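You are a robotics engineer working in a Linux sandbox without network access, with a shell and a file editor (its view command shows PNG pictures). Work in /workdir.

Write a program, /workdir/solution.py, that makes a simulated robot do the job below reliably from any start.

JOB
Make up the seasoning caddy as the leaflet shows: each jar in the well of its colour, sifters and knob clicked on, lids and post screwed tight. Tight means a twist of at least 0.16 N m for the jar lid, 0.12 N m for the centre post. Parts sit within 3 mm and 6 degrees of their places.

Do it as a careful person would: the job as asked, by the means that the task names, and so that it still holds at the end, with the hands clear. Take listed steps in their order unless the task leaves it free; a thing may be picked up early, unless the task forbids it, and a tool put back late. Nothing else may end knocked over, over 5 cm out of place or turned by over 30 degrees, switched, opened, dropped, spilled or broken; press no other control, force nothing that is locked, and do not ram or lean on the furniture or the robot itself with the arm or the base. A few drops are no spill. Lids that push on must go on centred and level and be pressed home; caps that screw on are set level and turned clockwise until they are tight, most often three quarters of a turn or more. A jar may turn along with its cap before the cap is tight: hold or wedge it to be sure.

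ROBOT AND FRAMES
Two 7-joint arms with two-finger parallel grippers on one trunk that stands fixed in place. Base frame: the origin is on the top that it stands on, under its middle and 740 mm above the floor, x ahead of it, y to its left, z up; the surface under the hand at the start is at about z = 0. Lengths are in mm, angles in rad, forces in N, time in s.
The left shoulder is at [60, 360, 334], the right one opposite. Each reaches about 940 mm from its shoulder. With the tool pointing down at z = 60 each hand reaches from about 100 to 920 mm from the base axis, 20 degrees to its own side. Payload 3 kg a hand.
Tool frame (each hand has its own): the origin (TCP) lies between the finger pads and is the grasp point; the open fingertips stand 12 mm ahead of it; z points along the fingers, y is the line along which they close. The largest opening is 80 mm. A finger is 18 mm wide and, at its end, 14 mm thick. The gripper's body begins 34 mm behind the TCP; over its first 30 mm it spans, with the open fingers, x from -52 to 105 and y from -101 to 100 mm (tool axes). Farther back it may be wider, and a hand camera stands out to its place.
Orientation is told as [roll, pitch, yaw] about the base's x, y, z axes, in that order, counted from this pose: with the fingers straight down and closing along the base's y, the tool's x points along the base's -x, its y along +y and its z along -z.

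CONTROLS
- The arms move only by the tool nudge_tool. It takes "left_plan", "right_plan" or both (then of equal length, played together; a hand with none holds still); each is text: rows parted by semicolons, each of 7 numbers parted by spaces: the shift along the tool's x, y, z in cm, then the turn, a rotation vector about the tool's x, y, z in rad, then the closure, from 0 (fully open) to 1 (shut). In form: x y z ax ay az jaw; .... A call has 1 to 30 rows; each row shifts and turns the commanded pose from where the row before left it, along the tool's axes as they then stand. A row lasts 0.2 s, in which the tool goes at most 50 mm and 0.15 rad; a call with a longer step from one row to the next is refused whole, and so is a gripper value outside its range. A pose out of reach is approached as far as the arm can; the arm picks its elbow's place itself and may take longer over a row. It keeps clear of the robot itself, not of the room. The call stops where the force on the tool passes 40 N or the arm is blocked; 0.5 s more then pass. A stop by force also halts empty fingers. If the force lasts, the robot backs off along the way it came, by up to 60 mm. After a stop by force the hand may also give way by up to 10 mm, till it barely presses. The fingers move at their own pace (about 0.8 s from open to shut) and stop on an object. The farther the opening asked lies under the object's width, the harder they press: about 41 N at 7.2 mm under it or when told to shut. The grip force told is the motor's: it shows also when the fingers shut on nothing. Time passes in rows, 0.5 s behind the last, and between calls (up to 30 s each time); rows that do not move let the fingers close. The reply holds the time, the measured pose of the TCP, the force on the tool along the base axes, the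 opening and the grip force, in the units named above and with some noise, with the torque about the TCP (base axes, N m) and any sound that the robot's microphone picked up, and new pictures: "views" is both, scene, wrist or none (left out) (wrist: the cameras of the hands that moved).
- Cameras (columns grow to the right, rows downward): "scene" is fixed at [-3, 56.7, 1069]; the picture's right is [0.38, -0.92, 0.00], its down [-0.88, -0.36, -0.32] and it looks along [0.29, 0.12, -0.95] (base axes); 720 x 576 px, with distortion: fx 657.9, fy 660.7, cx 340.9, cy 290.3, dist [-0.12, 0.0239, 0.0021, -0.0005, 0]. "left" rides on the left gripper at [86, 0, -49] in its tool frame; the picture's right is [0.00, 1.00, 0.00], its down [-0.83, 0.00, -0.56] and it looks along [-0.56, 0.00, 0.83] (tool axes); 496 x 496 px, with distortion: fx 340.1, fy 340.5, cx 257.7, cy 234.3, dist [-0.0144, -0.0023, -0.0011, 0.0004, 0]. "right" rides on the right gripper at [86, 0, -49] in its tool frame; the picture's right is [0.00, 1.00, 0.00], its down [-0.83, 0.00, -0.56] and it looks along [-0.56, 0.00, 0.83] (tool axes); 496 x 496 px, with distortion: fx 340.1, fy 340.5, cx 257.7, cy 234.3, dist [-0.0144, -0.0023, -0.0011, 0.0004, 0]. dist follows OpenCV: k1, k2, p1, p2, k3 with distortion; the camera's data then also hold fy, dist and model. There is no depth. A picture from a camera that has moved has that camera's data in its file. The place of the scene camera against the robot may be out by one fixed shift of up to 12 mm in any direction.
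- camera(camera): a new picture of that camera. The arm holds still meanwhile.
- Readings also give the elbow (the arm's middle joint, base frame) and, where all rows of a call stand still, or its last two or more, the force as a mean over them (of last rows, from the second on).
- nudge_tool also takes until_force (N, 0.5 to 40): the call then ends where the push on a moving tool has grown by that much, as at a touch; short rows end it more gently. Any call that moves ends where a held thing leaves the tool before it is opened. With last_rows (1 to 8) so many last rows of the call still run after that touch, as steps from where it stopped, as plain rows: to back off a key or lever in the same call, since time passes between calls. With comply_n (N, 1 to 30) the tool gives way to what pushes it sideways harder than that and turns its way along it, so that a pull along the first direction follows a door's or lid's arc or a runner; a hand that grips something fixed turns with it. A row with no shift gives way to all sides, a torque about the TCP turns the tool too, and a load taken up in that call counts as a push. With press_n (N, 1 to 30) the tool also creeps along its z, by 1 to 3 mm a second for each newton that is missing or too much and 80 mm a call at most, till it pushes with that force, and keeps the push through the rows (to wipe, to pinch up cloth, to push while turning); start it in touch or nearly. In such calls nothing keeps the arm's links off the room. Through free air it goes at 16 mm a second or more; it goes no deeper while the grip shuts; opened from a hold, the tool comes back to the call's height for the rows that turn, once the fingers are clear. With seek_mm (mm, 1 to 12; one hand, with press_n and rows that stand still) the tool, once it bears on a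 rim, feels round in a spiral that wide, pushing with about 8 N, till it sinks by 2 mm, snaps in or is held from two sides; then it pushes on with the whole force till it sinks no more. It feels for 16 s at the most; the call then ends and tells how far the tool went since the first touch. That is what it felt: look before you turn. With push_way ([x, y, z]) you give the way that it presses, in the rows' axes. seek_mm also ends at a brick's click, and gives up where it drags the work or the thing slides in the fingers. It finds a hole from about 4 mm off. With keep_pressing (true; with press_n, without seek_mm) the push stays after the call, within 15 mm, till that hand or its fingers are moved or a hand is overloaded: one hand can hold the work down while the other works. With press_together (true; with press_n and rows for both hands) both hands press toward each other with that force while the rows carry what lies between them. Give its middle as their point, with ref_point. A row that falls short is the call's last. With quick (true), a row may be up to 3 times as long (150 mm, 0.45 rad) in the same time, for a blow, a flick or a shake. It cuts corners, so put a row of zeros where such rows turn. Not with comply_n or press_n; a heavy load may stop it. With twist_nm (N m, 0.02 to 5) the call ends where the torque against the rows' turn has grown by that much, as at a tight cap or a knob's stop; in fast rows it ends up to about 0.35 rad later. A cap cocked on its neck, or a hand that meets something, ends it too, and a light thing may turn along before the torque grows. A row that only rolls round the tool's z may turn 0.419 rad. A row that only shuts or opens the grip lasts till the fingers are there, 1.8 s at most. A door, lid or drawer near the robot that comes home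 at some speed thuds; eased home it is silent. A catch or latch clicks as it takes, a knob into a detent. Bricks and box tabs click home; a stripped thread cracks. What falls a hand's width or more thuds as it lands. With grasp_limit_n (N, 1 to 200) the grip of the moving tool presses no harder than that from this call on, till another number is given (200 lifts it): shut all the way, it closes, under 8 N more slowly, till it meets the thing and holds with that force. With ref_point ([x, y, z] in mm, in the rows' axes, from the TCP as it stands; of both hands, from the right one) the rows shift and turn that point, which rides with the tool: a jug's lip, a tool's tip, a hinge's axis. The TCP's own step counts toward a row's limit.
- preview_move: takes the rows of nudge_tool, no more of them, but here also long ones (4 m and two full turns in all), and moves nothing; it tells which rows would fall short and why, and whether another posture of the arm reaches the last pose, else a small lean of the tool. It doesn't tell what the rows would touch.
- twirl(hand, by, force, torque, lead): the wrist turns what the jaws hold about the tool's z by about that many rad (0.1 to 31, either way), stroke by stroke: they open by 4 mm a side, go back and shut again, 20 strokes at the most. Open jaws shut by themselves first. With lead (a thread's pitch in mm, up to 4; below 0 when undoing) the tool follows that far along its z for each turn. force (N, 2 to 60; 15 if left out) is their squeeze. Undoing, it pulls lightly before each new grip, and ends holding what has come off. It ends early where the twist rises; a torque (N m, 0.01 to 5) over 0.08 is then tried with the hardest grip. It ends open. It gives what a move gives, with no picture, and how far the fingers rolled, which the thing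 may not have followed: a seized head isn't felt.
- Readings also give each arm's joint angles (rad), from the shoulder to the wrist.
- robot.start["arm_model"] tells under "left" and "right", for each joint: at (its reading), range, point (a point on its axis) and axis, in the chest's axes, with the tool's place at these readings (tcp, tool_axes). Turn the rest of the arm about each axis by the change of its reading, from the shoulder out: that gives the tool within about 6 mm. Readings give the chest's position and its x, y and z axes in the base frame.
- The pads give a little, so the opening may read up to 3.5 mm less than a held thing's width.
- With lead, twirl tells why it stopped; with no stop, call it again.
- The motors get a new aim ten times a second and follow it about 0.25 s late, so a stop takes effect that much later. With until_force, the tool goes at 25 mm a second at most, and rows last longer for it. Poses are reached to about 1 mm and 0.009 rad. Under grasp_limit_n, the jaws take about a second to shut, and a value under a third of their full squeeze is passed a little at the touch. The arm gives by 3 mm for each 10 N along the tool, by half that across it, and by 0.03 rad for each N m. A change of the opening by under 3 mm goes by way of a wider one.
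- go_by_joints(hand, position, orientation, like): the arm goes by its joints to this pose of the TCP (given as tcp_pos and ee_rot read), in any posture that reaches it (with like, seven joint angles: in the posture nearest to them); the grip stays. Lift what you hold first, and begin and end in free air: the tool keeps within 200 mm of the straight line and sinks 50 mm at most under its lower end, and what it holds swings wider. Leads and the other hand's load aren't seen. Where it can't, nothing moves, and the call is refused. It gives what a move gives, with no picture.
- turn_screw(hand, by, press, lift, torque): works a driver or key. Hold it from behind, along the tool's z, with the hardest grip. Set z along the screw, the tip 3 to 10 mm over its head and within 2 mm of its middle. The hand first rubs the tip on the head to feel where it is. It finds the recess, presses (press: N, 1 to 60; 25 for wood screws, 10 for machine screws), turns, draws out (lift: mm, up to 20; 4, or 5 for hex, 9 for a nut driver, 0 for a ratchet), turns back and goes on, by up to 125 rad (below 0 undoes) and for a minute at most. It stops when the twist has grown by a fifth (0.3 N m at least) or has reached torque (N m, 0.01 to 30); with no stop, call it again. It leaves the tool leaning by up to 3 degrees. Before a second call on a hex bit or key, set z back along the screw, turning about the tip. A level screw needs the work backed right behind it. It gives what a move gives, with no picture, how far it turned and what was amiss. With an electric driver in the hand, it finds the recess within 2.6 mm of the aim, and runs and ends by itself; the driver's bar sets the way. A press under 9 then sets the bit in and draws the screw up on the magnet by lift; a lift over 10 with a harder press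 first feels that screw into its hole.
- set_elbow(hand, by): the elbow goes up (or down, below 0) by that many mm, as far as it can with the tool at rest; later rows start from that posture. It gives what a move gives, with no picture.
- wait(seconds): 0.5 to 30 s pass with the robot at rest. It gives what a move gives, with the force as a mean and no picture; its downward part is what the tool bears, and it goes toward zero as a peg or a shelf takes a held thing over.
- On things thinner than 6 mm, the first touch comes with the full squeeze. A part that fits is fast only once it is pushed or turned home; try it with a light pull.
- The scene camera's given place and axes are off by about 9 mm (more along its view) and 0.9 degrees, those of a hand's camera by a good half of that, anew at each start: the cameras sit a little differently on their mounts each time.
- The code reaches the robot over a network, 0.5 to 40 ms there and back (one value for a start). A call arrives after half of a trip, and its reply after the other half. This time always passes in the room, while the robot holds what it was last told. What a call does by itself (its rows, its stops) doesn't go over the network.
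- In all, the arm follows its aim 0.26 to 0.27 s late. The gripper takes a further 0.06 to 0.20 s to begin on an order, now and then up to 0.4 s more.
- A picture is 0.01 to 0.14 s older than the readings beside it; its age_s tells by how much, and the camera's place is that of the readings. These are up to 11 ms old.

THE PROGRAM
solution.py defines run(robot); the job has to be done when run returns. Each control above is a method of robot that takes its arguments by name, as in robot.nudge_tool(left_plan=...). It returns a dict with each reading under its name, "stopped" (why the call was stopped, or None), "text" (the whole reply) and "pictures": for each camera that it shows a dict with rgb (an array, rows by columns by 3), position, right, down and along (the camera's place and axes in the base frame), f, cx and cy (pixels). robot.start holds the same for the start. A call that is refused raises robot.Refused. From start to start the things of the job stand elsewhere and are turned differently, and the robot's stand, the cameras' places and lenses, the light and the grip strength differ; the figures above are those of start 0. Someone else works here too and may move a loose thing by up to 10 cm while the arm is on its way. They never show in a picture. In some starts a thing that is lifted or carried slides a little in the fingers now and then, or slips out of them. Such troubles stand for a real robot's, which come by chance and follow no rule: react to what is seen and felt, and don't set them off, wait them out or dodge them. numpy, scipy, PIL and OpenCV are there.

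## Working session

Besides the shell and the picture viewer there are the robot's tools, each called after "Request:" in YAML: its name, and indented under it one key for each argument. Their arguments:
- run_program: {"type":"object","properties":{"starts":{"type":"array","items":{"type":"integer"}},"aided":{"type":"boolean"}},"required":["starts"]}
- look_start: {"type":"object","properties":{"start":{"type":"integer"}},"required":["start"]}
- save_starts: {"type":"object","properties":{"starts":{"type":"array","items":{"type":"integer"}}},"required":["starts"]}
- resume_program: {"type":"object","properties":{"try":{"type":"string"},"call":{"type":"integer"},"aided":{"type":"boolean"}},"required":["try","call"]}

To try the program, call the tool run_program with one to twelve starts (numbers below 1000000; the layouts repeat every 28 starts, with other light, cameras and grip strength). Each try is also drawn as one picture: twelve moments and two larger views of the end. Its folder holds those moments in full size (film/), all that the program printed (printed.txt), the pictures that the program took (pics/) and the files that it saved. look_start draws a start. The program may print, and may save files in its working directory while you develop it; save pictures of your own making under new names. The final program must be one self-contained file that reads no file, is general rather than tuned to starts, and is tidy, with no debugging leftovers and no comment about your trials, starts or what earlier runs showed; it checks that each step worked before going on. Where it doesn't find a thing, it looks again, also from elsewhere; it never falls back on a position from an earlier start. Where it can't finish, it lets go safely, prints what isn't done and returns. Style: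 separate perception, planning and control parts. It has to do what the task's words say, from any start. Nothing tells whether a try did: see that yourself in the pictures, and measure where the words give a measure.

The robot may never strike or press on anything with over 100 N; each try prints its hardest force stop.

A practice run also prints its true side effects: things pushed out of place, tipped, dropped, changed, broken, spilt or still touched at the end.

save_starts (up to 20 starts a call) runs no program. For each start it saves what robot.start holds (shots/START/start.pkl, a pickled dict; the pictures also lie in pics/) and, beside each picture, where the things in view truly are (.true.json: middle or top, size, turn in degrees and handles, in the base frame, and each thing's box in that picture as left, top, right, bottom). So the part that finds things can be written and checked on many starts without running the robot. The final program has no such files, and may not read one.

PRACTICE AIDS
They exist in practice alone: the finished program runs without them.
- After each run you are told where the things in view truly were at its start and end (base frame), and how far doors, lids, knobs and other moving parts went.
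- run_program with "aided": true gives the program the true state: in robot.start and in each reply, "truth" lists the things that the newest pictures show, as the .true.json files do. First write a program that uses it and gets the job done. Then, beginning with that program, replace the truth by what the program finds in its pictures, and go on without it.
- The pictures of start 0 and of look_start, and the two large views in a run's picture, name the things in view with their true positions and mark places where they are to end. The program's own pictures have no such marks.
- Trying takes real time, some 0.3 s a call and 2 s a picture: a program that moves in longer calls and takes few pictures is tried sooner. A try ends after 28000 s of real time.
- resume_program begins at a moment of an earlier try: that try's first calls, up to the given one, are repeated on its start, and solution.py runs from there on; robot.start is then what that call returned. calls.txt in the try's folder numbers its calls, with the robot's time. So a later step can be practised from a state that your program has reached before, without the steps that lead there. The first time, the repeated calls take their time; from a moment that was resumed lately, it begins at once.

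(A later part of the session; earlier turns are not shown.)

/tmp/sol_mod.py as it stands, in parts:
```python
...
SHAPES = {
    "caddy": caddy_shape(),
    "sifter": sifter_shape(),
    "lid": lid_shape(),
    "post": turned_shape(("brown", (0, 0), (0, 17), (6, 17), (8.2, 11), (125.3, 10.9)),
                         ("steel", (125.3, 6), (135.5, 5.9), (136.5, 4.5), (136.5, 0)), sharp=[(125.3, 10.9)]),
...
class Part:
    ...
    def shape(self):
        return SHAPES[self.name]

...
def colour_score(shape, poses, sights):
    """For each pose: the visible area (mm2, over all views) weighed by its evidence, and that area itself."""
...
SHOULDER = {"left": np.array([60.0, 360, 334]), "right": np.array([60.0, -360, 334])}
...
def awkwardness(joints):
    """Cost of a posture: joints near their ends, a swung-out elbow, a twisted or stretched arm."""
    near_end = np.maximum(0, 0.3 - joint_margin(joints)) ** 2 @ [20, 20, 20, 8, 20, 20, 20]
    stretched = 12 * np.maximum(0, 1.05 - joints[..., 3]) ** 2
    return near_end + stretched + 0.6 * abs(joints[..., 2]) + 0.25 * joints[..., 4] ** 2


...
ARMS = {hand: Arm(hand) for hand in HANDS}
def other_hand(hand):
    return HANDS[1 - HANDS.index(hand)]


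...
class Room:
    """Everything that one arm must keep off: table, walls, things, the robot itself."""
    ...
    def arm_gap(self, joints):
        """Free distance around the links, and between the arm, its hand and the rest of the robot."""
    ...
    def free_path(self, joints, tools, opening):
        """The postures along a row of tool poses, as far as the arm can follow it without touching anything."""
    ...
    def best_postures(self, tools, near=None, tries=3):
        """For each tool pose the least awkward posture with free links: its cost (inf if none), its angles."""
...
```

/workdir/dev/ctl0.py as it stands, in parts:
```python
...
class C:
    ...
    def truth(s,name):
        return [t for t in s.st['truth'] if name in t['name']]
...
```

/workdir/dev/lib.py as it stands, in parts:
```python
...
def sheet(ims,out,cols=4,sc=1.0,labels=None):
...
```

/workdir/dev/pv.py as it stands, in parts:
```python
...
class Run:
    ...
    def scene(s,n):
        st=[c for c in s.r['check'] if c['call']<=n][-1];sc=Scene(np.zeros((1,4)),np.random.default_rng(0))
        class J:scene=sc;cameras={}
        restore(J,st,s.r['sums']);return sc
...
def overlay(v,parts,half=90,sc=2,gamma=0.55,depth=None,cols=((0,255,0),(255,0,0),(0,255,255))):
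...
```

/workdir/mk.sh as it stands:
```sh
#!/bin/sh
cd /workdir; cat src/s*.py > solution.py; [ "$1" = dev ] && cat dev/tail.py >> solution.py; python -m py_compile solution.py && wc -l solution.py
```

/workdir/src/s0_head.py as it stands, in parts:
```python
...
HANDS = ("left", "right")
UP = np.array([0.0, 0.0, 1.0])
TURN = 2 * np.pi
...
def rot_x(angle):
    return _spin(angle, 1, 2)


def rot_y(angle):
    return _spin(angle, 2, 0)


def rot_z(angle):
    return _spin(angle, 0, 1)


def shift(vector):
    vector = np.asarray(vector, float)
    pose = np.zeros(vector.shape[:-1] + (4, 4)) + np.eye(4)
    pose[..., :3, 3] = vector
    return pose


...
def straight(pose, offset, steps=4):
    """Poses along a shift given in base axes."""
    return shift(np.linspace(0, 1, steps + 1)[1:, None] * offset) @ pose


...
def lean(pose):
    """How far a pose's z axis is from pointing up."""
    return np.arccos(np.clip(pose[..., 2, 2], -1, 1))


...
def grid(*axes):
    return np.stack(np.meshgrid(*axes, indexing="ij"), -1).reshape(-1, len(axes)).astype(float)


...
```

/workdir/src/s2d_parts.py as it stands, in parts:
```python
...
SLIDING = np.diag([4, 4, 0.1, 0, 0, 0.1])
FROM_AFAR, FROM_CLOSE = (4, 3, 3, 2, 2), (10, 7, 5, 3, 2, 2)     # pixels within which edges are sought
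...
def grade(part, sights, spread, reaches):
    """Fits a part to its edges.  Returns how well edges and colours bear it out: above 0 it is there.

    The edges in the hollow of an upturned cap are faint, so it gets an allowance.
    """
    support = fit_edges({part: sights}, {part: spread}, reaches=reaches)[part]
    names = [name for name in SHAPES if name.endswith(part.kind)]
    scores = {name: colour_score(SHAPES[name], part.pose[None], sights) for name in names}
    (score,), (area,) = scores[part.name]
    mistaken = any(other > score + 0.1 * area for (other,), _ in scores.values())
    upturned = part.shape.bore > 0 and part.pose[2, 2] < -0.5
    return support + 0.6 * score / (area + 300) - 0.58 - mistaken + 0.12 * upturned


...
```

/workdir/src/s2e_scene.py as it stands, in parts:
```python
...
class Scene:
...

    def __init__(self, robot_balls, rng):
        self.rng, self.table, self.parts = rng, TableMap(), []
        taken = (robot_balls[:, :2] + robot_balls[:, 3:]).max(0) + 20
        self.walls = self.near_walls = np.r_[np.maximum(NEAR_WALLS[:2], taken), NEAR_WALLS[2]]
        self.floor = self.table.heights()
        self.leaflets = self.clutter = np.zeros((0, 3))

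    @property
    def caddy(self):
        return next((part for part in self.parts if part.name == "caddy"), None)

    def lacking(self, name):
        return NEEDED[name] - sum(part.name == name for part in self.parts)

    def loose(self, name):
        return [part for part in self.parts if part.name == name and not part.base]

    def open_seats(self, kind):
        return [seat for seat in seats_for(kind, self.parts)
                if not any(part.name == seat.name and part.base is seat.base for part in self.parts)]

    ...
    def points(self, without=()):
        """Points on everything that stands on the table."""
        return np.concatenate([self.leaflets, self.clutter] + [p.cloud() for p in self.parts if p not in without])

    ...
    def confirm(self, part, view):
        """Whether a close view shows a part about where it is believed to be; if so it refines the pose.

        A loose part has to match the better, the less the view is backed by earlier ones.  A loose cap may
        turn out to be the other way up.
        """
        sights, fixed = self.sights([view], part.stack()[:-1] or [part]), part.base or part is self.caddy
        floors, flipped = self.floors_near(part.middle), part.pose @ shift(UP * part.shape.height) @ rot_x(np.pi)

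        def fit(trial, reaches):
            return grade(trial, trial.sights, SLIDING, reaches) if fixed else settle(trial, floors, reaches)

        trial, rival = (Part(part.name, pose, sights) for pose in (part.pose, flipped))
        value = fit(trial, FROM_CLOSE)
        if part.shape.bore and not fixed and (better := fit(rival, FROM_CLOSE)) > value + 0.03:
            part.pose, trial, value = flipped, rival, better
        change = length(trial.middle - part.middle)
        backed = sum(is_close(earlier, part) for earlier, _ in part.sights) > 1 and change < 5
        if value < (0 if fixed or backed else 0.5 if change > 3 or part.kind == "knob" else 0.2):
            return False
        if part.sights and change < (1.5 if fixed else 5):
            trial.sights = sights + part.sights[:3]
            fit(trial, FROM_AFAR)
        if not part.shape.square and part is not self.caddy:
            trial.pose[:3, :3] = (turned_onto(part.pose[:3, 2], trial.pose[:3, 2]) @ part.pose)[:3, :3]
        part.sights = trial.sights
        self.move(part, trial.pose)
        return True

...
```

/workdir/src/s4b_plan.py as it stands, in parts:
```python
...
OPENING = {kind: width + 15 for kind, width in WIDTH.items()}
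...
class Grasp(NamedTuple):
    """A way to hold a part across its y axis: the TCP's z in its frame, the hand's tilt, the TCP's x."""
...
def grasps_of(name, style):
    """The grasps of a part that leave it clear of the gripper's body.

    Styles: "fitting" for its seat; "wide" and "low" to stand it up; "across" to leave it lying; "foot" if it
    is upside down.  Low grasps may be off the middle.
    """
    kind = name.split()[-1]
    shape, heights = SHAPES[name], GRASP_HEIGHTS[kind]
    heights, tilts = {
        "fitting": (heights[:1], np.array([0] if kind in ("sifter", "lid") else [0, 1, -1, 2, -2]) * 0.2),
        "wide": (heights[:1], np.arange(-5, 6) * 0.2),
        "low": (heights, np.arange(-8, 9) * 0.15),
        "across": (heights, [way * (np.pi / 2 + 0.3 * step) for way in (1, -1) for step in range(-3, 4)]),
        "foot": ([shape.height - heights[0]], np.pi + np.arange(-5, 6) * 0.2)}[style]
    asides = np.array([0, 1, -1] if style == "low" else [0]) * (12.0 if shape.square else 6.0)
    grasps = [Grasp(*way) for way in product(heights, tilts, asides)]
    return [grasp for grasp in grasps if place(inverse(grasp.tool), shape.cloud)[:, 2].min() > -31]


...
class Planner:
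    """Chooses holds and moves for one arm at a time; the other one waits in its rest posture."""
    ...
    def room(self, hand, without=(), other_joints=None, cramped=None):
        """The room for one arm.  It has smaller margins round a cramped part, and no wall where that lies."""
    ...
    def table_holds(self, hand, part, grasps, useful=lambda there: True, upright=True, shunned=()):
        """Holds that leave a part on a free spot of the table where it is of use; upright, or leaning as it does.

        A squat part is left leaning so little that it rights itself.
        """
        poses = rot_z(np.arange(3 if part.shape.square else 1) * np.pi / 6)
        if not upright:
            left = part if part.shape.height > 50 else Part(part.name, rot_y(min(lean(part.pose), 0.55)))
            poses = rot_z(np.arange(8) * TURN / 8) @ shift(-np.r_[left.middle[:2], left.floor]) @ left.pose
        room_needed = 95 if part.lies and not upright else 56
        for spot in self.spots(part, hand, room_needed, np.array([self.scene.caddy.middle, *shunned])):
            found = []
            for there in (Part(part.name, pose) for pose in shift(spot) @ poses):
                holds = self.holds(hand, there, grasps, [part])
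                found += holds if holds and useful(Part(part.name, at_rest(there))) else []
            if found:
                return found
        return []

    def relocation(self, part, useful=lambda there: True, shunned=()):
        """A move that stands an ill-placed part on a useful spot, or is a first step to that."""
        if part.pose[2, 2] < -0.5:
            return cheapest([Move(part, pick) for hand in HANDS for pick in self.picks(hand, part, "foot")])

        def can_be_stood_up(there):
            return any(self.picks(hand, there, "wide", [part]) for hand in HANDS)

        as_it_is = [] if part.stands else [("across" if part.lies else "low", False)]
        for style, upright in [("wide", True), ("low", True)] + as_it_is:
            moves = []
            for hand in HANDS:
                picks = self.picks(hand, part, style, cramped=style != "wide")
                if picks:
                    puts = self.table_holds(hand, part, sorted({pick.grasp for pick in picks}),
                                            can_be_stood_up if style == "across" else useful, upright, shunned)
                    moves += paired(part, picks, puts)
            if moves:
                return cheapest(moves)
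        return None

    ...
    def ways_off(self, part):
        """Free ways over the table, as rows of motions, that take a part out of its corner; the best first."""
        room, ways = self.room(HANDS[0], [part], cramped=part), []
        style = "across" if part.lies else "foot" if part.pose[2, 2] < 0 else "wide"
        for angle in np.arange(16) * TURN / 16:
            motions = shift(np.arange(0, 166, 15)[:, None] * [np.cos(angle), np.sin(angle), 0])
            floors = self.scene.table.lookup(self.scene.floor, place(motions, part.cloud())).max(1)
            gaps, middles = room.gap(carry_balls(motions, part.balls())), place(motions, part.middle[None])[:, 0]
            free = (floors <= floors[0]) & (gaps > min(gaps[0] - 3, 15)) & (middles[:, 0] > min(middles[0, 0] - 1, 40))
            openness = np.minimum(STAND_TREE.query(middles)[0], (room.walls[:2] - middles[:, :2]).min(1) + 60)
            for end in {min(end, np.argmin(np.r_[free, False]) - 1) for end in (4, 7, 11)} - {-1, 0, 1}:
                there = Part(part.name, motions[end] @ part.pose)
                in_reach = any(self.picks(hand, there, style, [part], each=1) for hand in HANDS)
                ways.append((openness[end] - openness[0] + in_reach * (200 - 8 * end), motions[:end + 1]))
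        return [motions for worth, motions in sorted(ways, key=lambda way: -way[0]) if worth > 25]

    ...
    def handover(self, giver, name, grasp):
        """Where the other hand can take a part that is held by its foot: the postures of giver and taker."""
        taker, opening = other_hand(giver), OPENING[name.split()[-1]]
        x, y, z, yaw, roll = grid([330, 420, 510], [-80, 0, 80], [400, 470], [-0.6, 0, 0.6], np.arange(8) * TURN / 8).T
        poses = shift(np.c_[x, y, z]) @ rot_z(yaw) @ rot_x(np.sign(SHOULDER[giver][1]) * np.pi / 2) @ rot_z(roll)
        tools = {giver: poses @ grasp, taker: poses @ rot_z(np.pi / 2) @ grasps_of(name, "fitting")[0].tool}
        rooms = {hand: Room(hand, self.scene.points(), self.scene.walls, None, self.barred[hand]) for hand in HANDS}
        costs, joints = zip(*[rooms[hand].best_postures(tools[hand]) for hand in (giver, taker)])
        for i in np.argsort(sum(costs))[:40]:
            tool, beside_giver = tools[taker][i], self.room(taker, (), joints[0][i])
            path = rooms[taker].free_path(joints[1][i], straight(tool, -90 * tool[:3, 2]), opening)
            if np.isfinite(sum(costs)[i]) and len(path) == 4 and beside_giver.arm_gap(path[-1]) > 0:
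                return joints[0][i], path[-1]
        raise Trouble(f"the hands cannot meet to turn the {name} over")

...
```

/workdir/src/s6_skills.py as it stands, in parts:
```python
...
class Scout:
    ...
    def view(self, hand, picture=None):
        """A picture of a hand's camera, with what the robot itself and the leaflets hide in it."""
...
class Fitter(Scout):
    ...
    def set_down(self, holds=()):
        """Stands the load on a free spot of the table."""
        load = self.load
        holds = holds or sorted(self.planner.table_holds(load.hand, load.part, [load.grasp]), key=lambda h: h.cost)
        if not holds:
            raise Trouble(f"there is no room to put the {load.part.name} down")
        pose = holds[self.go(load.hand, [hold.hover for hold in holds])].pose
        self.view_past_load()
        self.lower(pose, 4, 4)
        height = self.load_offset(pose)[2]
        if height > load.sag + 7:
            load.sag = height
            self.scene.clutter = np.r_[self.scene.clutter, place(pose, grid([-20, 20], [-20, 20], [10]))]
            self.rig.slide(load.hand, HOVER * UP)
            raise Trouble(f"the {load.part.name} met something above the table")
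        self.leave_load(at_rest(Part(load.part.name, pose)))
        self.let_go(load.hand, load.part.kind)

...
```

```bash
cd /workdir; export OMP_NUM_THREADS=1 OPENBLAS_NUM_THREADS=1; cat > dev/t3.py <<'EOF'
from dev.pv import *
R=Run('038_start34');ims=[];lab=[]
def pose(name,t,flip):return shift(np.array(t['centre'])-[0,0,.6])@rot_x(np.pi*flip)@shift(-UP*SHAPES[name].height/2)
for n in (583,605,619,623,630,632,636,663,672,675):
    if n not in R.file:continue
    T=[t for t in R.truth(n,'sifter') if t['tilt']>90]
    if not T:continue
    v=R.view(n);P=[Part('sifter',pose('sifter',T[0],k)) for k in (0,1)]
    a=overlay(v,P[1:],50,3,1.0,cols=());b=overlay(v,P[1:],50,3,1.0)
    g=[grade(p,[(v,v.fixed_depth)],SLIDING,FROM_CLOSE) for p in P]
    cs=colour_score(SHAPES['sifter'],P[1].pose[None],[(v,v.fixed_depth)])
    ims+=[a,b];lab+=[f'{n} up {g[0]:.2f} inv {g[1]:.2f}',f'col {cs[0][0]/(cs[1][0]+300):.2f}']
sheet(ims,'/tmp/a.jpg',4,1,lab)
EOF
python -m dev.t3; sed -n '/^def visible_edges/,/^def align/p' src/s2a_view.py
```

```text
def visible_edges(shape, pose, view, depth):
    """The outline and the creases of a shape as a view shows them: ends in the camera's frame."""
    to_camera = inverse(view.pose) @ pose
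    eye = inverse(to_camera)[:3, 3]
    middles = shape.edges[:, :2].mean(1)
    rays = unit(eye - middles)
    facing = np.einsum("nki,ni->nk", shape.edges[:, 2:], rays)
    index = np.flatnonzero((facing.prod(1) < 0) | shape.sharp & (facing.max(1) > 0.15))
    index = index[~shape.hides(middles[index], rays[index])]
    index = index[view.shows(place(to_camera, middles[index]), depth)[1]]
    return place(to_camera, shape.edges[index, 0]), place(to_camera, shape.edges[index, 1])


def edge_misses(view, first, second, reach):
    """Looks across each edge for the nearest clear step in colour.

    Returns the edges' middles, how each one's pixel offset grows with a shift of it, the offsets, weights.
    """
    middles = (first + second) / 2
    pixels = view.pixels(middles)[0]
    along = (second[:, :2] / second[:, 2:] - first[:, :2] / first[:, 2:]) * view.focal
    weights = np.minimum(length(along) / 5, 1)
    along = unit(along)
    across = along[:, ::-1] * [1, -1]
    offsets = np.arange(-reach - 1.5, reach + 1.6, 0.5)
    spots = pixels[:, None] + offsets[:, None] * across[:, None]
    profile = sum(cv2.remap(view.rgb, (spots + side * along[:, None]).astype(np.float32), None, cv2.INTER_LINEAR,
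                            borderMode=cv2.BORDER_REPLICATE).astype(np.float32) for side in (-1.2, 0, 1.2)) / 3
    profile = ndimage.gaussian_filter1d(profile, 1.0, axis=1)
    steps = (profile[:, 2:] - profile[:, :-2]) / (profile.mean((1, 2), keepdims=True) + 12)
    strength = length(steps) + 1.5 * length(steps - steps.mean(2, keepdims=True))
    before, here, after = strength[:, :-2], strength[:, 1:-1], strength[:, 2:]
    offsets = offsets[2:-2]
    merit = np.sqrt(here) * ((here >= before) & (here >= after)) * np.exp(-(offsets / (reach + 0.5)) ** 2)
    best = np.arange(len(merit)), merit.argmax(1)
    before, here, after = before[best], here[best], after[best]
    misses = offsets[best[1]] + 0.25 * (after - before) / np.maximum(2 * here - before - after, 1e-6)
    clarity = np.clip((here - 0.03) / 0.12, 0, 1) * (merit[best] > 0)
    slope = across * view.focal / middles[:, 2:]
    slope = np.c_[slope, -(slope * middles[:, :2]).sum(1) / middles[:, 2]]
    return middles, slope, np.where(clarity > 0, misses, reach), weights, clarity


def fit_edges(sightings, spreads, cameras=(), reaches=(5, 4, 3, 2, 2)):
    """Moves parts, and the given cameras on their mounts, until the parts' edges lie on those in the pictures.

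    `sightings` maps each part to pairs of a view and its depth picture.  `spreads` maps each part to a
    6 x 6 matrix whose columns are the shifts and turns (base axes, about its middle) that it may well make.
    Returns for each part how much of its edges was found, from 0 to 1.
    """
    parts, cameras = list(sightings), list(cameras)
    moved = np.r_[np.zeros(6 * len(parts)), *[camera.error / CAMERA_SPREAD for camera in cameras]]
    for reach in reaches:
        normal, pull, support = np.eye(len(moved)), -moved, {}
        for index, part in enumerate(parts):
            found, total = 0.0, 1.0
            for view, depth in sightings[part]:
                first, second = visible_edges(part.shape, part.pose, view, depth)
                if not len(first):
                    continue
                middles, slope, misses, weights, clarity = edge_misses(view, first, second, reach)
                found += weights @ (clarity * np.exp(-(misses / 1.2) ** 2))
                total += weights.sum()
                pose, rows = view.pose, np.zeros((len(misses), len(moved)))
                outer = slope @ pose[:3, :3].T
                lever = place(pose, middles) - part.middle
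                rows[:, 6 * index:6 * index + 6] = np.c_[outer, np.cross(lever, outer)] @ spreads[part]
                if view.camera in cameras:
                    start = 6 * (len(parts) + cameras.index(view.camera))
                    rows[:, start:start + 6] = -np.c_[slope, np.cross(middles, slope)] * CAMERA_SPREAD
                weights = weights * clarity / (1 + (misses / (0.3 * reach)) ** 2)
                normal += rows.T @ (rows * weights[:, None])
                pull += rows.T @ (weights * misses)
            support[part] = found / total
        step = np.linalg.solve(normal, pull)
        moved += step
        for part, change in zip(parts, step.reshape(-1, 6)):
            part.pose = about(part.middle, twist(spreads[part] @ change)) @ part.pose
        for camera, change in zip(cameras, step.reshape(-1, 6)[len(parts):]):
            camera.error = camera.error + change * CAMERA_SPREAD
    return support


def matched_rays(views):
    """Rows of two views' indices and the rays along which both see the same speck of texture."""
    sift, matcher, features, rows = cv2.SIFT_create(500, contrastThreshold=0.02), cv2.BFMatcher(), [], []
    for view in views:
        grey = cv2.cvtColor(view.rgb, cv2.COLOR_RGB2GRAY)
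        clear = cv2.resize(np.uint8(view.fixed_depth > 200), grey.shape[::-1])
        keys, descriptors = sift.detectAndCompute(np.uint8(np.clip(75 * np.log(grey / 8 + 0.75), 0, 255)), clear)
        features.append((view.rays(np.array([key.pt for key in keys]).reshape(-1, 2) - 0.25), descriptors))
    for i, j in zip(*np.triu_indices(len(views), 1)):
        apart = length(views[i].given[:3, 3] - views[j].given[:3, 3])
        if 30 < apart < 600 and min(len(features[i][0]), len(features[j][0])) > 1:
            for best, second in matcher.knnMatch(features[i][1], features[j][1], k=2):
                if best.distance < 0.75 * second.distance:
                    rows.append([i, j, *features[i][0][best.queryIdx], *features[j][0][best.trainIdx]])
    return np.array(rows).reshape(-1, 8)


def align_cameras(views, cameras):Traceback (most recent call last):
  File "<frozen runpy>", line 203, in _run_module_as_main
  File "<frozen runpy>", line 88, in _run_code
  File "/workdir/dev/t3.py", line 13, in <module>
    sheet(ims,'/tmp/a.jpg',4,1,lab)
    ~~~~~^^^^^^^^^^^^^^^^^^^^^^^^^^
  File "/workdir/dev/lib.py", line 14, in sheet
    H=max(i.shape[0] for i in ims);W=max(i.shape[1] for i in ims);rows=(len(ims)+cols-1)//cols
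ValueError: max() iterable argument is empty
```

```bash
cd /workdir; export OMP_NUM_THREADS=1 OPENBLAS_NUM_THREADS=1; python - <<'EOF'
from dev.pv import *
R=Run('038_start34')
print(list(R.file)[-12:]); print([ (t['centre'],t['tilt']) for t in R.truth(619,'sifter')])
print(R.r['check'][0]['call'],len(R.r['rec']))
EOF
sed -i 's/^R=Run(.038_start34.);/R=Run("038_start34");O=385;/; s/^    if n not in R.file:continue/    n-=O\n    if n not in R.file:continue/' dev/t3.py; python -m dev.t3
```

```text
[263, 265, 267, 269, 273, 275, 278, 280, 282, 287, 290, 294]Traceback (most recent call last):
  File "<stdin>", line 3, in <module>
  File "/workdir/dev/pv.py", line 15, in truth
    def truth(s,n,name):return [t for t in s.r['rec'][n-1][2].get('truth',[]) if NAME.get(t['name'])==name]
                                           ~~~~~~~~~~^^^^^
IndexError: list index out of range
```

View /tmp/a.jpg

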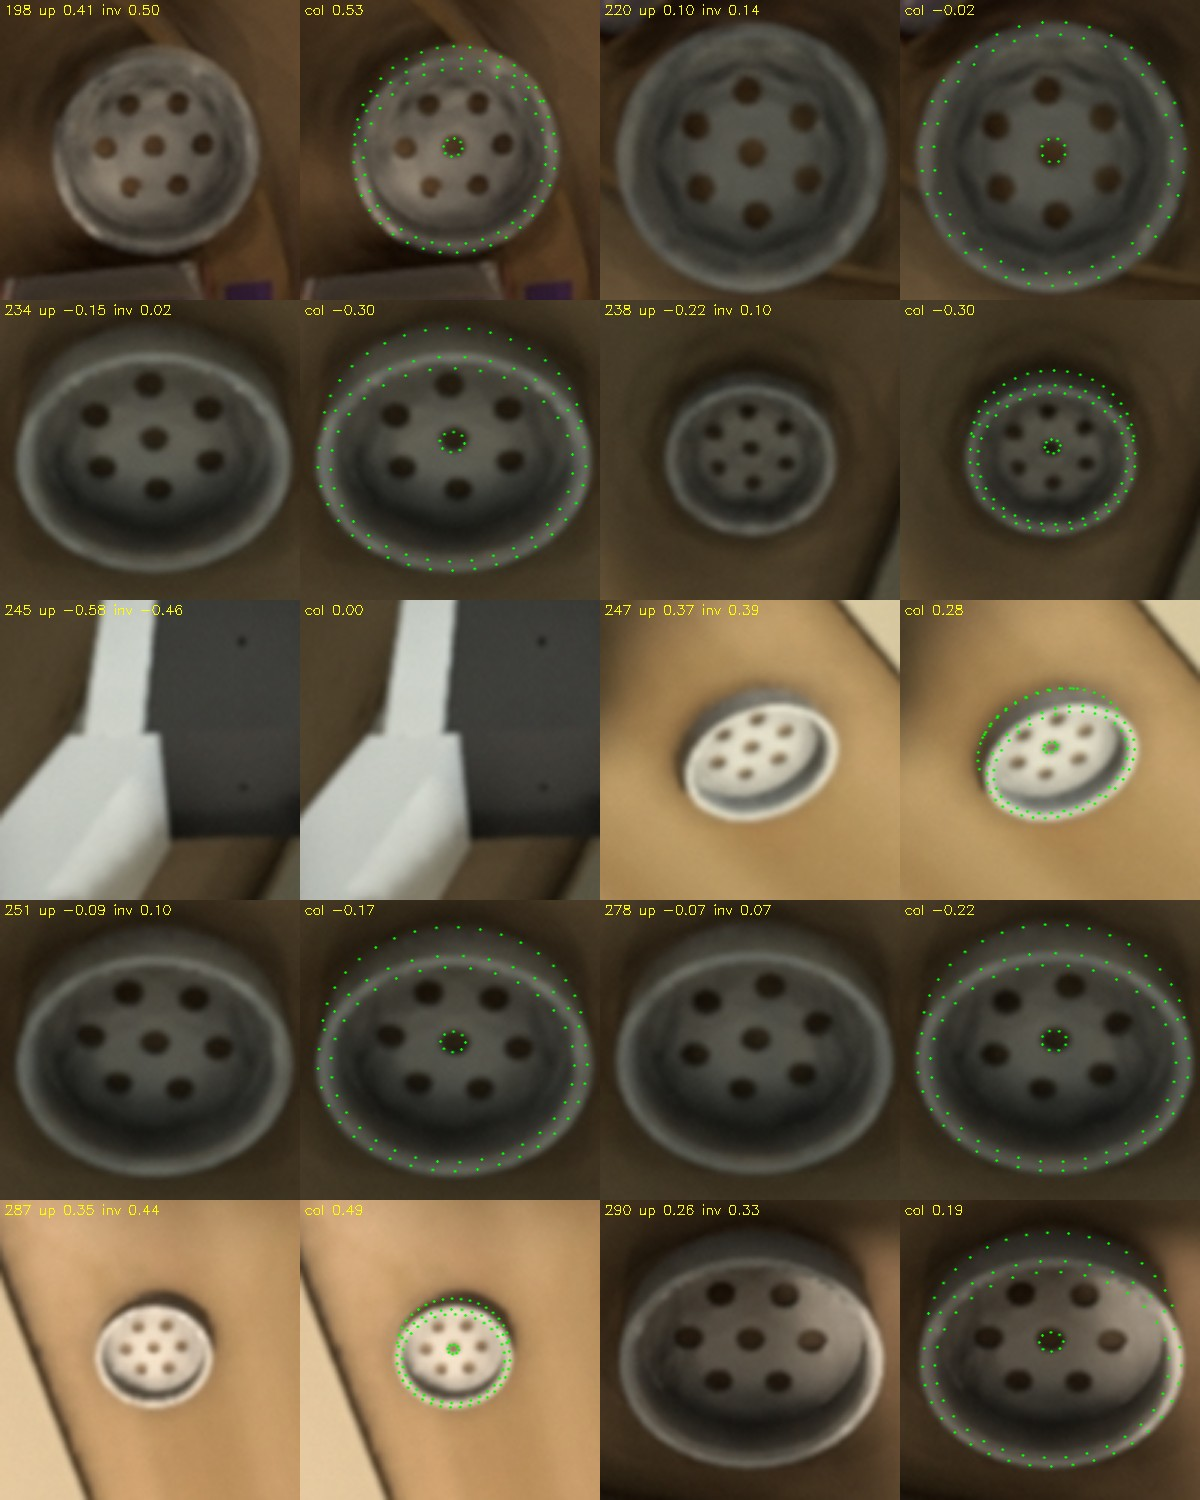

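```bash
cd /workdir; export OMP_NUM_THREADS=1 OPENBLAS_NUM_THREADS=1; cat dev/re.py | cut -c1-220; cat > dev/t4.py <<'EOF'
from dev.pv import *
R=Run('038_start34');sc=R.scene(672);st=[c for c in R.r['check'] if c['call']==672][-1]
P=Planner(sc,lambda h:st['joints'][h]);P.rest=st['rest']
part=sc.loose('sifter')[0]
for giver in HANDS:
  for name in ('sifter','lid','knob'):
    res=[]
    for g in grasps_of(name,'foot'):
        try:P.handover(giver,name,g.tool);res.append((round(g.tilt-np.pi,1),1))
        except Trouble:res.append((round(g.tilt-np.pi,1),0))
    print(giver,name,res,flush=True)
EOF
python -m dev.t4 2>&1 | sed 's/np.float64//g'
```

```text
# restore a real run's state at an advance into the dry harness
from dev.dry import *
def at(folder,call):
    r=rec(folder);st=[c for c in r['check'] if c['call']<=call][-1]
    start=pickle.load(open('/workdir/shots/0/start.pkl','rb'));R=Fake(start)
    R.q={h:np.array(st['joints'][h]) for h in HANDS};R.op={h:60. for h in HANDS};R.start={**start,**R.reply()}
    patch()
    job=Job(R);restore(job,st,r['sums']);job.cruise=CRUISE;job.parked=set(st['parked']);job.planner.rest=dict(st['rest'])
    co=job.carry_out
    def carry(m):R.kind=m.part.kind;print('MOVE',m.part.name,m.pick.hand,round(m.cost,1),len(m.puts));co(m)
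    job.carry_out=carry
    return job
left sifter [((-1.0), 1), ((-0.8), 1), ((-0.6), 1), ((-0.4), 1), ((-0.2), 1), ((0.0), 0), ((0.2), 1), ((0.4), 1), ((0.6), 1), ((0.8), 1), ((1.0), 1)]
left lid [((-1.0), 1), ((-0.8), 1), ((-0.6), 1), ((-0.4), 1), ((-0.2), 0), ((0.0), 0), ((0.2), 1), ((0.4), 1), ((0.6), 1), ((0.8), 1), ((1.0), 1)]
left knob [((-1.0), 1), ((-0.8), 1), ((-0.6), 1), ((-0.4), 1), ((-0.2), 0), ((0.0), 0), ((0.2), 1), ((0.4), 1), ((0.6), 1), ((0.8), 1), ((1.0), 1)]
right sifter [((-1.0), 1), ((-0.8), 1), ((-0.6), 1), ((-0.4), 0), ((-0.2), 0), ((0.0), 0), ((0.2), 0), ((0.4), 0), ((0.6), 1), ((0.8), 1), ((1.0), 1)]
right lid [((-1.0), 1), ((-0.8), 1), ((-0.6), 1), ((-0.4), 0), ((-0.2), 0), ((0.0), 0), ((0.2), 0), ((0.4), 0), ((0.6), 1), ((0.8), 1), ((1.0), 1)]
right knob [((-1.0), 1), ((-0.8), 1), ((-0.6), 1), ((-0.4), 0), ((-0.2), 0), ((0.0), 0), ((0.2), 0), ((0.4), 0), ((0.6), 1), ((0.8), 1), ((1.0), 1)]
```

```bash
cd /workdir; export OMP_NUM_THREADS=1 OPENBLAS_NUM_THREADS=1; cat > dev/t4.py <<'EOF'
from dev.pv import *
R=Run('038_start34');sc=R.scene(672);st=[c for c in R.r['check'] if c['call']==672][-1]
self=Planner(sc,lambda h:st['joints'][h]);self.rest=st['rest'];print(sc.walls)
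name='sifter';grasp=grasps_of(name,'foot')[5].tool
for giver in HANDS:
        taker, opening = other_hand(giver), OPENING[name.split()[-1]]
        G=grid([260,330, 420, 510], [-80, 0, 80], [400, 470,560], [-0.6, 0, 0.6], np.arange(8) * TURN / 8)
        x, y, z, yaw, roll = G.T
        poses = shift(np.c_[x, y, z]) @ rot_z(yaw) @ rot_x(np.sign(SHOULDER[giver][1]) * np.pi / 2) @ rot_z(roll)
        tools = {giver: poses @ grasp, taker: poses @ rot_z(np.pi / 2) @ grasps_of(name, "fitting")[0].tool}
        rooms = {hand: Room(hand, self.scene.points(), self.scene.walls, None, self.barred[hand]) for hand in HANDS}
        costs, joints = zip(*[rooms[hand].best_postures(tools[hand]) for hand in (giver, taker)])
        print(giver,np.isfinite(costs[0]).sum(),np.isfinite(costs[1]).sum(),np.isfinite(sum(costs)).sum())
        for i in np.argsort(sum(costs))[:8]:
            tool, beside_giver = tools[taker][i], self.room(taker, (), joints[0][i])
            path = rooms[taker].free_path(joints[1][i], straight(tool, -90 * tool[:3, 2]), opening)
            print(G[i].round(1),round(sum(costs)[i],1),len(path),len(path) and beside_giver.arm_gap(path[-1]).round())
EOF
python -m dev.t4 2>&1 | sed 's/np.float64//g'; grep -n -A8 "^HAND_BALLS\|^def hand_balls\|^def straight" src/*.py | cut -d- -f3- | cut -c1-140; grep -n "go_by" runs/036_start40/log.txt | grep -i "p=\[[0-9.]*, -\?[0-9]\{1,3\}\.[0-9], 4[07][0-9]\.[0-9]\]" | cut -c1-100 | head -5
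```

```text
[  700.   540. -1300.]
left 83 323 0
[260.  -80.  400.   -0.6   0. ] inf 0 0
[260.  -80.  400.   -0.6   0.8] inf 0 0
[260.  -80.  400.   -0.6   1.6] inf 0 0
[260.  -80.  400.   -0.6   2.4] inf 0 0
[260.  -80.  400.   -0.6   3.1] inf 0 0
[260.  -80.  400.   -0.6   3.9] inf 0 0
[260.  -80.  400.   -0.6   4.7] inf 0 0
[260.  -80.  400.   -0.6   5.5] inf 0 0
right 318 94 0
[260.  -80.  400.   -0.6   0. ] inf 0 0
[260.  -80.  400.   -0.6   0.8] inf 0 0
[260.  -80.  400.   -0.6   1.6] inf 0 0
[260.  -80.  400.   -0.6   2.4] inf 0 0
[260.  -80.  400.   -0.6   3.1] inf 0 0
[260.  -80.  400.   -0.6   3.9] inf 0 0
[260.  -80.  400.   -0.6   4.7] inf 0 0
[260.  -80.  400.   -0.6   5.5] inf 0 0
src/s0_head.py:100:def straight(pose, offset, steps=4):
    """Poses along a shift given in base axes."""
    return shift(np.linspace(0, 1, steps + 1)[1:, None] * offset) @ pose


def length(vectors):
    return np.linalg.norm(vectors, axis=-1)



src/s3_arm.py:25:HAND_BALLS = np.concatenate([
    grid([0], np.linspace(-76, 76, 7), [-76], [28]),                    # body
    grid([-14, 14], np.linspace(-90, 90, 13), [-45], [11]),             # its front edges
    grid([-38, 38], [-22, 0, 22], [-58, -85], [15]),                    # camera bracket
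    grid([0], [-62, 62], [-125], [28]),                                 # grip on the last link
    [(93, 0, -64, 19), (66, 0, -76, 13), (55, 0, -125, 28)]])           # camera and its stalk
FINGER_BALLS = np.concatenate([grid([-4, 4], [5, 9], [7], [5]), grid([-2, 2], [8], [-3], [8]),
                               [(0, 10, -14, 10), (0, 13, -26, 13)]])


src/s3_arm.py:35:def hand_balls(opening):
    finger = FINGER_BALLS + [0, opening / 2, 0, 0]
    return np.concatenate([HAND_BALLS, finger, finger * [1, -1, 1, 1]])


def ball_gap(first, second):
    """Smallest distance between two sets of balls, for each entry of their leading axes."""
    apart = length(first[..., :, None, :3] - second[..., None, :, :3])
    return (apart - first[..., :, None, 3] - second[..., None, :, 3]).min((-1, -2))
185:  #376 655.6 go_by r  p=[118.9, -694.9, 470.5] e=[0.0, -0.0, -1.4] F=[-0.1, -0.3, 0.5] T=[-0.03,
244:  #433 760.3 go_by r  p=[509.8, 6.0, 470.0] e=[1.56, 0.78, -0.01] F=[0.0, -0.6, -0.1] T=[-0.04, 
248:  #437 768.6 go_by l  p=[509.6, 104.6, 470.4] e=[-1.57, -0.79, 0.0] F=[0.0, 0.0, 0.1] T=[0.02, -
```

```bash
cd /workdir; export OMP_NUM_THREADS=1 OPENBLAS_NUM_THREADS=1; cat > dev/e1.py <<'EOF'
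from dev.ed import sub
sub('s4b_plan','np.pi + np.arange(-5, 6) * 0.2)}[style]','np.pi + np.arange(-4, 5) * 0.2)}[style]')
sub('s4b_plan','''        x, y, z, yaw, roll = grid([330, 420, 510], [-80, 0, 80], [400, 470], [-0.6, 0, 0.6], np.arange(8) * TURN / 8).T
        poses = shift(np.c_[x, y, z]) @ rot_z(yaw) @ rot_x(np.sign(SHOULDER[giver][1]) * np.pi / 2) @ rot_z(roll)
''','''        x, y, z, yaw, slant, roll = self.scene.rng.uniform([260, -260, 380, -1.1, -0.5, 0],
                                                           [520, 100, 560, 1.1, 0.5, TURN], (2500, 6)).T
        towards_taker = rot_z(yaw) @ rot_x(np.sign(SHOULDER[giver][1]) * np.pi / 2 + slant)
        poses = shift(np.c_[x, y, z]) @ towards_taker @ rot_z(roll)
''')
sub('s4b_plan','''        for i in np.argsort(sum(costs))[:40]:
''','''        for i in np.argsort(sum(costs))[:min(np.isfinite(sum(costs)).sum(), 60)]:
''')
sub('s4b_plan','if np.isfinite(sum(costs)[i]) and len(path) == 4 and','if len(path) == 4 and')
sub('s4b_plan','''            left = part if part.shape.height > 50 else Part(part.name, rot_y(min(lean(part.pose), 0.55)))
''','''            squat = part.shape.height < 50 and not part.upturned
            left = Part(part.name, rot_y(min(lean(part.pose), 0.55))) if squat else part
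''')
sub('s4b_plan','        if part.pose[2, 2] < -0.5:\n','        if part.upturned:\n')
sub('s4b_plan','"foot" if part.pose[2, 2] < 0 else "wide"','"foot" if part.upturned else "wide"')
sub('s1_shapes','''    @property
    def floor(self):''','''    @property
    def upturned(self):
        return self.pose[2, 2] < -0.5

    @property
    def floor(self):''')
sub('s2d_parts','''    upturned = part.shape.bore > 0 and part.pose[2, 2] < -0.5
    return support + 0.6 * score / (area + 300) - 0.58 - mistaken + 0.12 * upturned
''','''    return support + 0.6 * score / (area + 300) - 0.58 - mistaken + 0.12 * (part.upturned and part.shape.bore > 0)
''')
sub('s2e_scene','''        if value < (0 if fixed or backed else 0.5 if change > 3 or part.kind == "knob" else 0.2):
''','''        needed = 0 if fixed or backed else 0.5 if change > 3 or part.kind == "knob" else 0.2
        if value < needed - 0.2 * (trial.upturned and part.kind == "sifter"):
''')
sub('s6_skills','''        """Stands the load on a free spot of the table."""
        load = self.load
        holds = holds or sorted(self.planner.table_holds(load.hand, load.part, [load.grasp]), key=lambda h: h.cost)
''','''        """Stands the load on a free spot of the table, or failing that leaves it there as it lay before."""
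        load = self.load
        for upright in (True, False):
            holds = holds or sorted(self.planner.table_holds(load.hand, load.part, [load.grasp], upright=upright),
                                    key=lambda hold: hold.cost)
''')
EOF
python -m dev.e1; ./mk.sh dev;awk 'length>120' src/*.py; cat > dev/t4.py <<'EOF'
from dev.pv import *
import time
R=Run('038_start34');sc=R.scene(672);st=[c for c in R.r['check'] if c['call']==672][-1]
P=Planner(sc,lambda h:st['joints'][h]);P.rest=st['rest']
part=sc.loose('sifter')[0]
for giver in HANDS:
  for name in ('sifter',):
    res=[];t=time.time()
    for g in grasps_of(name,'foot')[::2]:
        try:a,b=P.handover(giver,name,g.tool);res.append((round(g.tilt-np.pi,1),ARMS[giver].tool(a)[:3,3].round().tolist(),awkwardness(np.array([a,b])).round(1).tolist()))
        except Trouble:res.append((round(g.tilt-np.pi,1),0))
    print(giver,name,res,time.time()-t,flush=True)
  print(len(P.table_holds(giver,part,[Grasp(-5.4,-3.1,0.3)],upright=False)))
EOF
python -m dev.t4 2>&1 | sed 's/np.float64//g'
```

```text
2904 solution.py
left sifter [((-0.8), [292.0, -240.0, 504.0], [0.0, 0.6]), ((-0.4), [298.0, -129.0, 458.0], [0.0, 0.6]), ((0.0), [301.0, -229.0, 530.0], [0.6, 0.3]), ((0.4), [362.0, -255.0, 395.0], [0.1, 0.3]), ((0.8), [259.0, -202.0, 514.0], [0.1, 0.3])] 8.135535717010498
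16
right sifter [((-0.8), [290.0, 20.0, 465.0], [0.1, 0.4]), ((-0.4), [316.0, -69.0, 530.0], [0.2, 0.5]), ((0.0), [294.0, -125.0, 409.0], [0.4, 0.5]), ((0.4), [402.0, -224.0, 554.0], [0.6, 0.1]), ((0.8), [418.0, -250.0, 526.0], [0.3, 0.7])] 7.876251459121704
16
```

```bash
cd /workdir; for f in 038_start34 031_start39 031_start35 031_start42; do echo == $f; grep -B4 -m4 "RECOVER there is no way" runs/$f/log.txt | sed 's/F=.*op=/op=/' | cut -c1-170; done
```

```text
== 038_start34
  #551 go_by_joints go_by_joints was refused: it found no way there; nothing moved [0.26, 0.26, 0.09, 2.36, 0.24, 1.3, -2.95]
  #552 go_by_joints go_by_joints was refused: it found no way there; nothing moved [0.41, 0.29, 0.08, 2.31, -0.04, 1.34, -3.14]
  #553 go_by_joints go_by_joints was refused: it found no way there; nothing moved [0.2, 0.19, 0.04, 2.49, 0.56, 1.17, -2.79]
  #554 go_by_joints go_by_joints was refused: it found no way there; nothing moved [0.56, 0.25, 0.06, 2.37, -0.32, 1.29, -3.34]
RECOVER there is no way for the left arm
== 031_start39
ADVANCE jar at call 107
MOVE purple jar right from [332.3 419.4  47.7] to seat [375.6 -45.5  10.1] cost 4.8
  #108 218.6 nudge1 r  p=[119.2, -695.1, 469.8] e=[0.0, 0.0, -1.4] op=59.0 cpu 2.8
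  #109 223.1 go_by l  p=[400.3, 360.1, 469.9] e=[0.0, -0.0, -0.0] op=58.4 cpu 0.2
RECOVER there is no way for the right arm
ADVANCE jar at call 109
MOVE purple jar right from [332.3 419.4  47.7] to seat [375.6 -45.5  10.1] cost 4.5
RECOVER there is no way for the right arm
== 031_start35
  #145 288.8 go_by l  p=[37.9, 619.9, 228.4] e=[-0.35, 0.88, 1.58] op=43.9 cpu 1.1
  #146 go_by_joints go_by_joints was refused: it found no way there; nothing moved [-0.22, -0.4, -0.91, 2.6, -0.01, 1.55, 0.36]
  #147 go_by_joints go_by_joints was refused: it found no way there; nothing moved [-0.0, -0.42, -0.73, 2.63, -0.37, 1.59, -0.28]
  #148 go_by_joints go_by_joints was refused: it found no way there; nothing moved [0.07, -0.37, -1.01, 2.62, 0.45, 1.45, 0.42]
RECOVER there is no way for the left arm
== 031_start42
  #173 go_by_joints go_by_joints was refused: it found no way there; nothing moved [-1.52, 0.13, -0.07, 2.62, 0.79, 1.05, -2.76]
  #174 go_by_joints go_by_joints was refused: it found no way there; nothing moved [-1.33, 0.01, -0.26, 2.8, 1.25, 0.86, -2.7]
  #175 go_by_joints go_by_joints was refused: it found no way there; nothing moved [-1.52, 0.13, -0.07, 2.62, 0.79, 1.05, -2.76]
  #176 go_by_joints go_by_joints was refused: it found no way there; nothing moved [-1.33, 0.01, -0.26, 2.8, 1.25, 0.86, -2.7]
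RECOVER there is no way for the left arm
--
  #178 go_by_joints go_by_joints was refused: it found no way there; nothing moved [-1.89, 0.13, 0.29, 2.63, 0.75, 1.02, -2.73]
  #179 go_by_joints go_by_joints was refused: it found no way there; nothing moved [-2.4, 0.02, 0.81, 2.8, 1.24, 0.85, -2.69]
  #180 go_by_joints go_by_joints was refused: it found no way there; nothing moved [-1.89, 0.13, 0.29, 2.63, 0.75, 1.02, -2.73]
  #181 go_by_joints go_by_joints was refused: it found no way there; nothing moved [-2.4, 0.02, 0.81, 2.8, 1.24, 0.85, -2.69]
RECOVER there is no way for the left arm
--
  #183 go_by_joints go_by_joints was refused: it found no way there; nothing moved [-1.13, 0.14, -0.45, 2.62, 0.84, 1.09, -2.79]
  #184 go_by_joints go_by_joints was refused: it found no way there; nothing moved [-2.77, 0.03, 1.18, 2.8, 1.23, 0.83, -2.69]
  #185 go_by_joints go_by_joints was refused: it found no way there; nothing moved [-1.13, 0.14, -0.45, 2.62, 0.84, 1.09, -2.79]
  #186 go_by_joints go_by_joints was refused: it found no way there; nothing moved [-2.77, 0.03, 1.18, 2.8, 1.23, 0.83, -2.69]
RECOVER there is no way for the left arm
--
  #188 go_by_joints go_by_joints was refused: it found no way there; nothing moved [-2.38, 0.17, 0.78, 2.64, 0.68, 0.97, -2.67]
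  #189 go_by_joints go_by_joints was refused: it found no way there; nothing moved [-2.77, 0.03, 1.18, 2.8, 1.23, 0.83, -2.69]
  #190 go_by_joints go_by_joints was refused: it found no way there; nothing moved [-2.38, 0.17, 0.78, 2.64, 0.68, 0.97, -2.67]
  #191 go_by_joints go_by_joints was refused: it found no way there; nothing moved [-2.77, 0.03, 1.18, 2.8, 1.23, 0.83, -2.69]
RECOVER there is no way for the left arm
```

```bash
cd /workdir; export OMP_NUM_THREADS=1 OPENBLAS_NUM_THREADS=1; sed -n '1,24p' src/s3_arm.py | tail -19; sed -n '/^def joint_margin/,/^class Arm/p' src/s3_arm.py; cat > dev/t5.py <<'EOF'
from dev.rec import *
rows=[]
for f in sorted(glob.glob('/workdir/runs/03[1-9]*')):
    r=pickle.load(open(f+'/rec.pkl','rb'));st=r['start']
    for i,(c,k,rep) in enumerate(r['rec']):
        if c=='go_by_joints' and k['hand']+'_joint angles' in st:
            h=k['hand'];rows.append((f[-11:],i+1,h,np.array(st[h+'_joint angles']),np.array(k['like']),rep is None,st[h+'_opening'],np.array(st[other_hand(h)+'_joint angles'])))
        if rep and 'left_tcp_pos' in rep:st=rep
pickle.dump(rows,open('/tmp/ref.pkl','wb'))
print(len(rows),sum(r[5] for r in rows))
last=None
for f,n,h,a,b,ref,op,o in rows:
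    if ref and last!=(f,tuple(a.round(1))):
        last=(f,tuple(a.round(1)));A=ARMS[h]
        print(f,n,h[0],'from',A.tool(a)[:3,3].round().astype(int).tolist(),a.round(1).tolist(),'to',A.tool(b)[:3,3].round().astype(int).tolist(),b.round(1).tolist(),round(op))
EOF
python -m dev.t5 | cut -c1-190
```

```text
JOINT_RANGE = np.array([[-2.862, 2.862], [-1.727, 1.727], [-2.862, 2.862], [0.105, 3.036],
                        [-2.862, 2.862], [-0.575, 3.124], [-3.647, 2.076]])
USUAL_RANGE = np.array([[-2.8, 2.8], [-1.05, 1.68], [-1.5, 1.5], [0.4, 2.99],      # the arm doesn't foul itself
                        [-1.45, 1.45], [0.08, 3.08], [-3.6, 2.03]])
UPPER_ARM, FOREARM, WRIST = np.array([[82.5, 0, 316], [-82.5, 0, 384], [-88, 0, 207]])
SHOULDER = {"left": np.array([60.0, 360, 334]), "right": np.array([60.0, -360, 334])}

# Balls (x, y, z, radius) that fill each link of the right arm in its own frame, and the hand in the tool frame.
LINK_BALLS = [np.array(balls, float) for balls in (
    [(0, -80, 0, 55), (0, -30, 0, 58), (0, 0, -120, 60), (0, 0, -180, 60), (0, -35, -65, 58)],
    [(0, 30, 0, 58), (0, 80, 0, 55), (0, 35, 65, 58), (0, 0, 120, 58), (0, 0, 170, 57)],
    [(0, 0, 216, 58), (25, 15, 262, 55), (82, 60, 316, 54), (82, 20, 316, 54)],
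    [(0, -20, 0, 54), (0, -60, 0, 54), (-82, 0, 100, 57), (-55, -18, 40, 56), (-82, 0, 55, 55)],
    [(0, 30, 0, 48), (0, 82, 0, 48), (0, 0, -225, 55), (0, 45, -180, 42), (0, 78, -135, 32),
     (0, 88, -95, 30), (0, 92, -55, 32)],
    [(0, -9, 0, 48), (-45, 0, 0, 45), (-88, 0, -38, 45), (-88, 0, 0, 45), (-88, 0, 35, 45),
     (-88, 0, 75, 45)])]
LINK_OF_BALL = np.concatenate([[link] * len(balls) for link, balls in enumerate(LINK_BALLS)])
def joint_margin(joints, limits=JOINT_RANGE):
    return np.minimum(joints - limits[:, 0], limits[:, 1] - joints)


def awkwardness(joints):
    """Cost of a posture: joints near their ends, a swung-out elbow, a twisted or stretched arm."""
    near_end = np.maximum(0, 0.3 - joint_margin(joints)) ** 2 @ [20, 20, 20, 8, 20, 20, 20]
    stretched = 12 * np.maximum(0, 1.05 - joints[..., 3]) ** 2
    return near_end + stretched + 0.6 * abs(joints[..., 2]) + 0.25 * joints[..., 4] ** 2


class Arm:
3497 35
031_start35 144 l from [38, 620, 193] [-0.2, 0.4, -1.6, 2.5, 0.4, 1.6, -0.4] to [-20, 583, 228] [-0.8, -0.5, -1.1, 2.6, -0.3, 1.6, -0.0] 44
031_start35 146 l from [38, 620, 228] [0.0, 0.4, -1.8, 2.5, 0.4, 1.7, -0.4] to [201, 573, 243] [-0.2, -0.4, -0.9, 2.6, -0.0, 1.5, 0.4] 44
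031_start38 124 l from [94, 717, 65] [-1.6, 0.3, -0.1, 2.6, 1.1, 0.9, 0.3] to [132, 696, 112] [-1.6, 0.2, 0.1, 2.4, 0.4, 1.2, -2.9] 44
031_start40 244 l from [119, 695, 470] [-1.4, -0.7, -0.0, 2.4, -0.0, 1.5, 0.0] to [321, 519, 555] [-0.6, -1.4, 0.0, 2.9, 0.1, 0.6, 0.1] 53
031_start40 331 r from [418, -290, 58] [-0.4, 0.2, 0.5, 2.8, -0.6, 0.2, -3.4] to [455, -162, 194] [0.0, -0.1, 0.5, 2.6, -0.0, 0.7, -3.6] 46
031_start42 173 l from [125, 690, 63] [-2.0, 0.2, 0.4, 2.8, 1.4, 0.7, 0.3] to [148, 688, 112] [-1.5, 0.1, -0.1, 2.6, 0.8, 1.1, -2.8] 44
031_start54 153 l from [242, 417, 248] [1.4, 0.7, -1.9, 2.6, 0.5, 2.0, -0.4] to [264, 302, 239] [1.0, -0.3, -0.8, 2.6, -0.1, 1.7, 0.2] 44
031_start54 254 r from [113, 3, 204] [-0.5, 0.5, 1.8, 2.6, -0.1, 1.1, -2.0] to [246, -109, 192] [0.0, -0.3, 0.9, 2.6, 0.3, 1.2, -2.8] 37
038_start34 162 l from [385, 182, 72] [0.6, 0.4, 0.1, 2.3, -0.3, 1.2, -0.1] to [372, 200, 120] [0.3, 0.3, 0.1, 2.4, 0.2, 1.3, -2.9] 44
```

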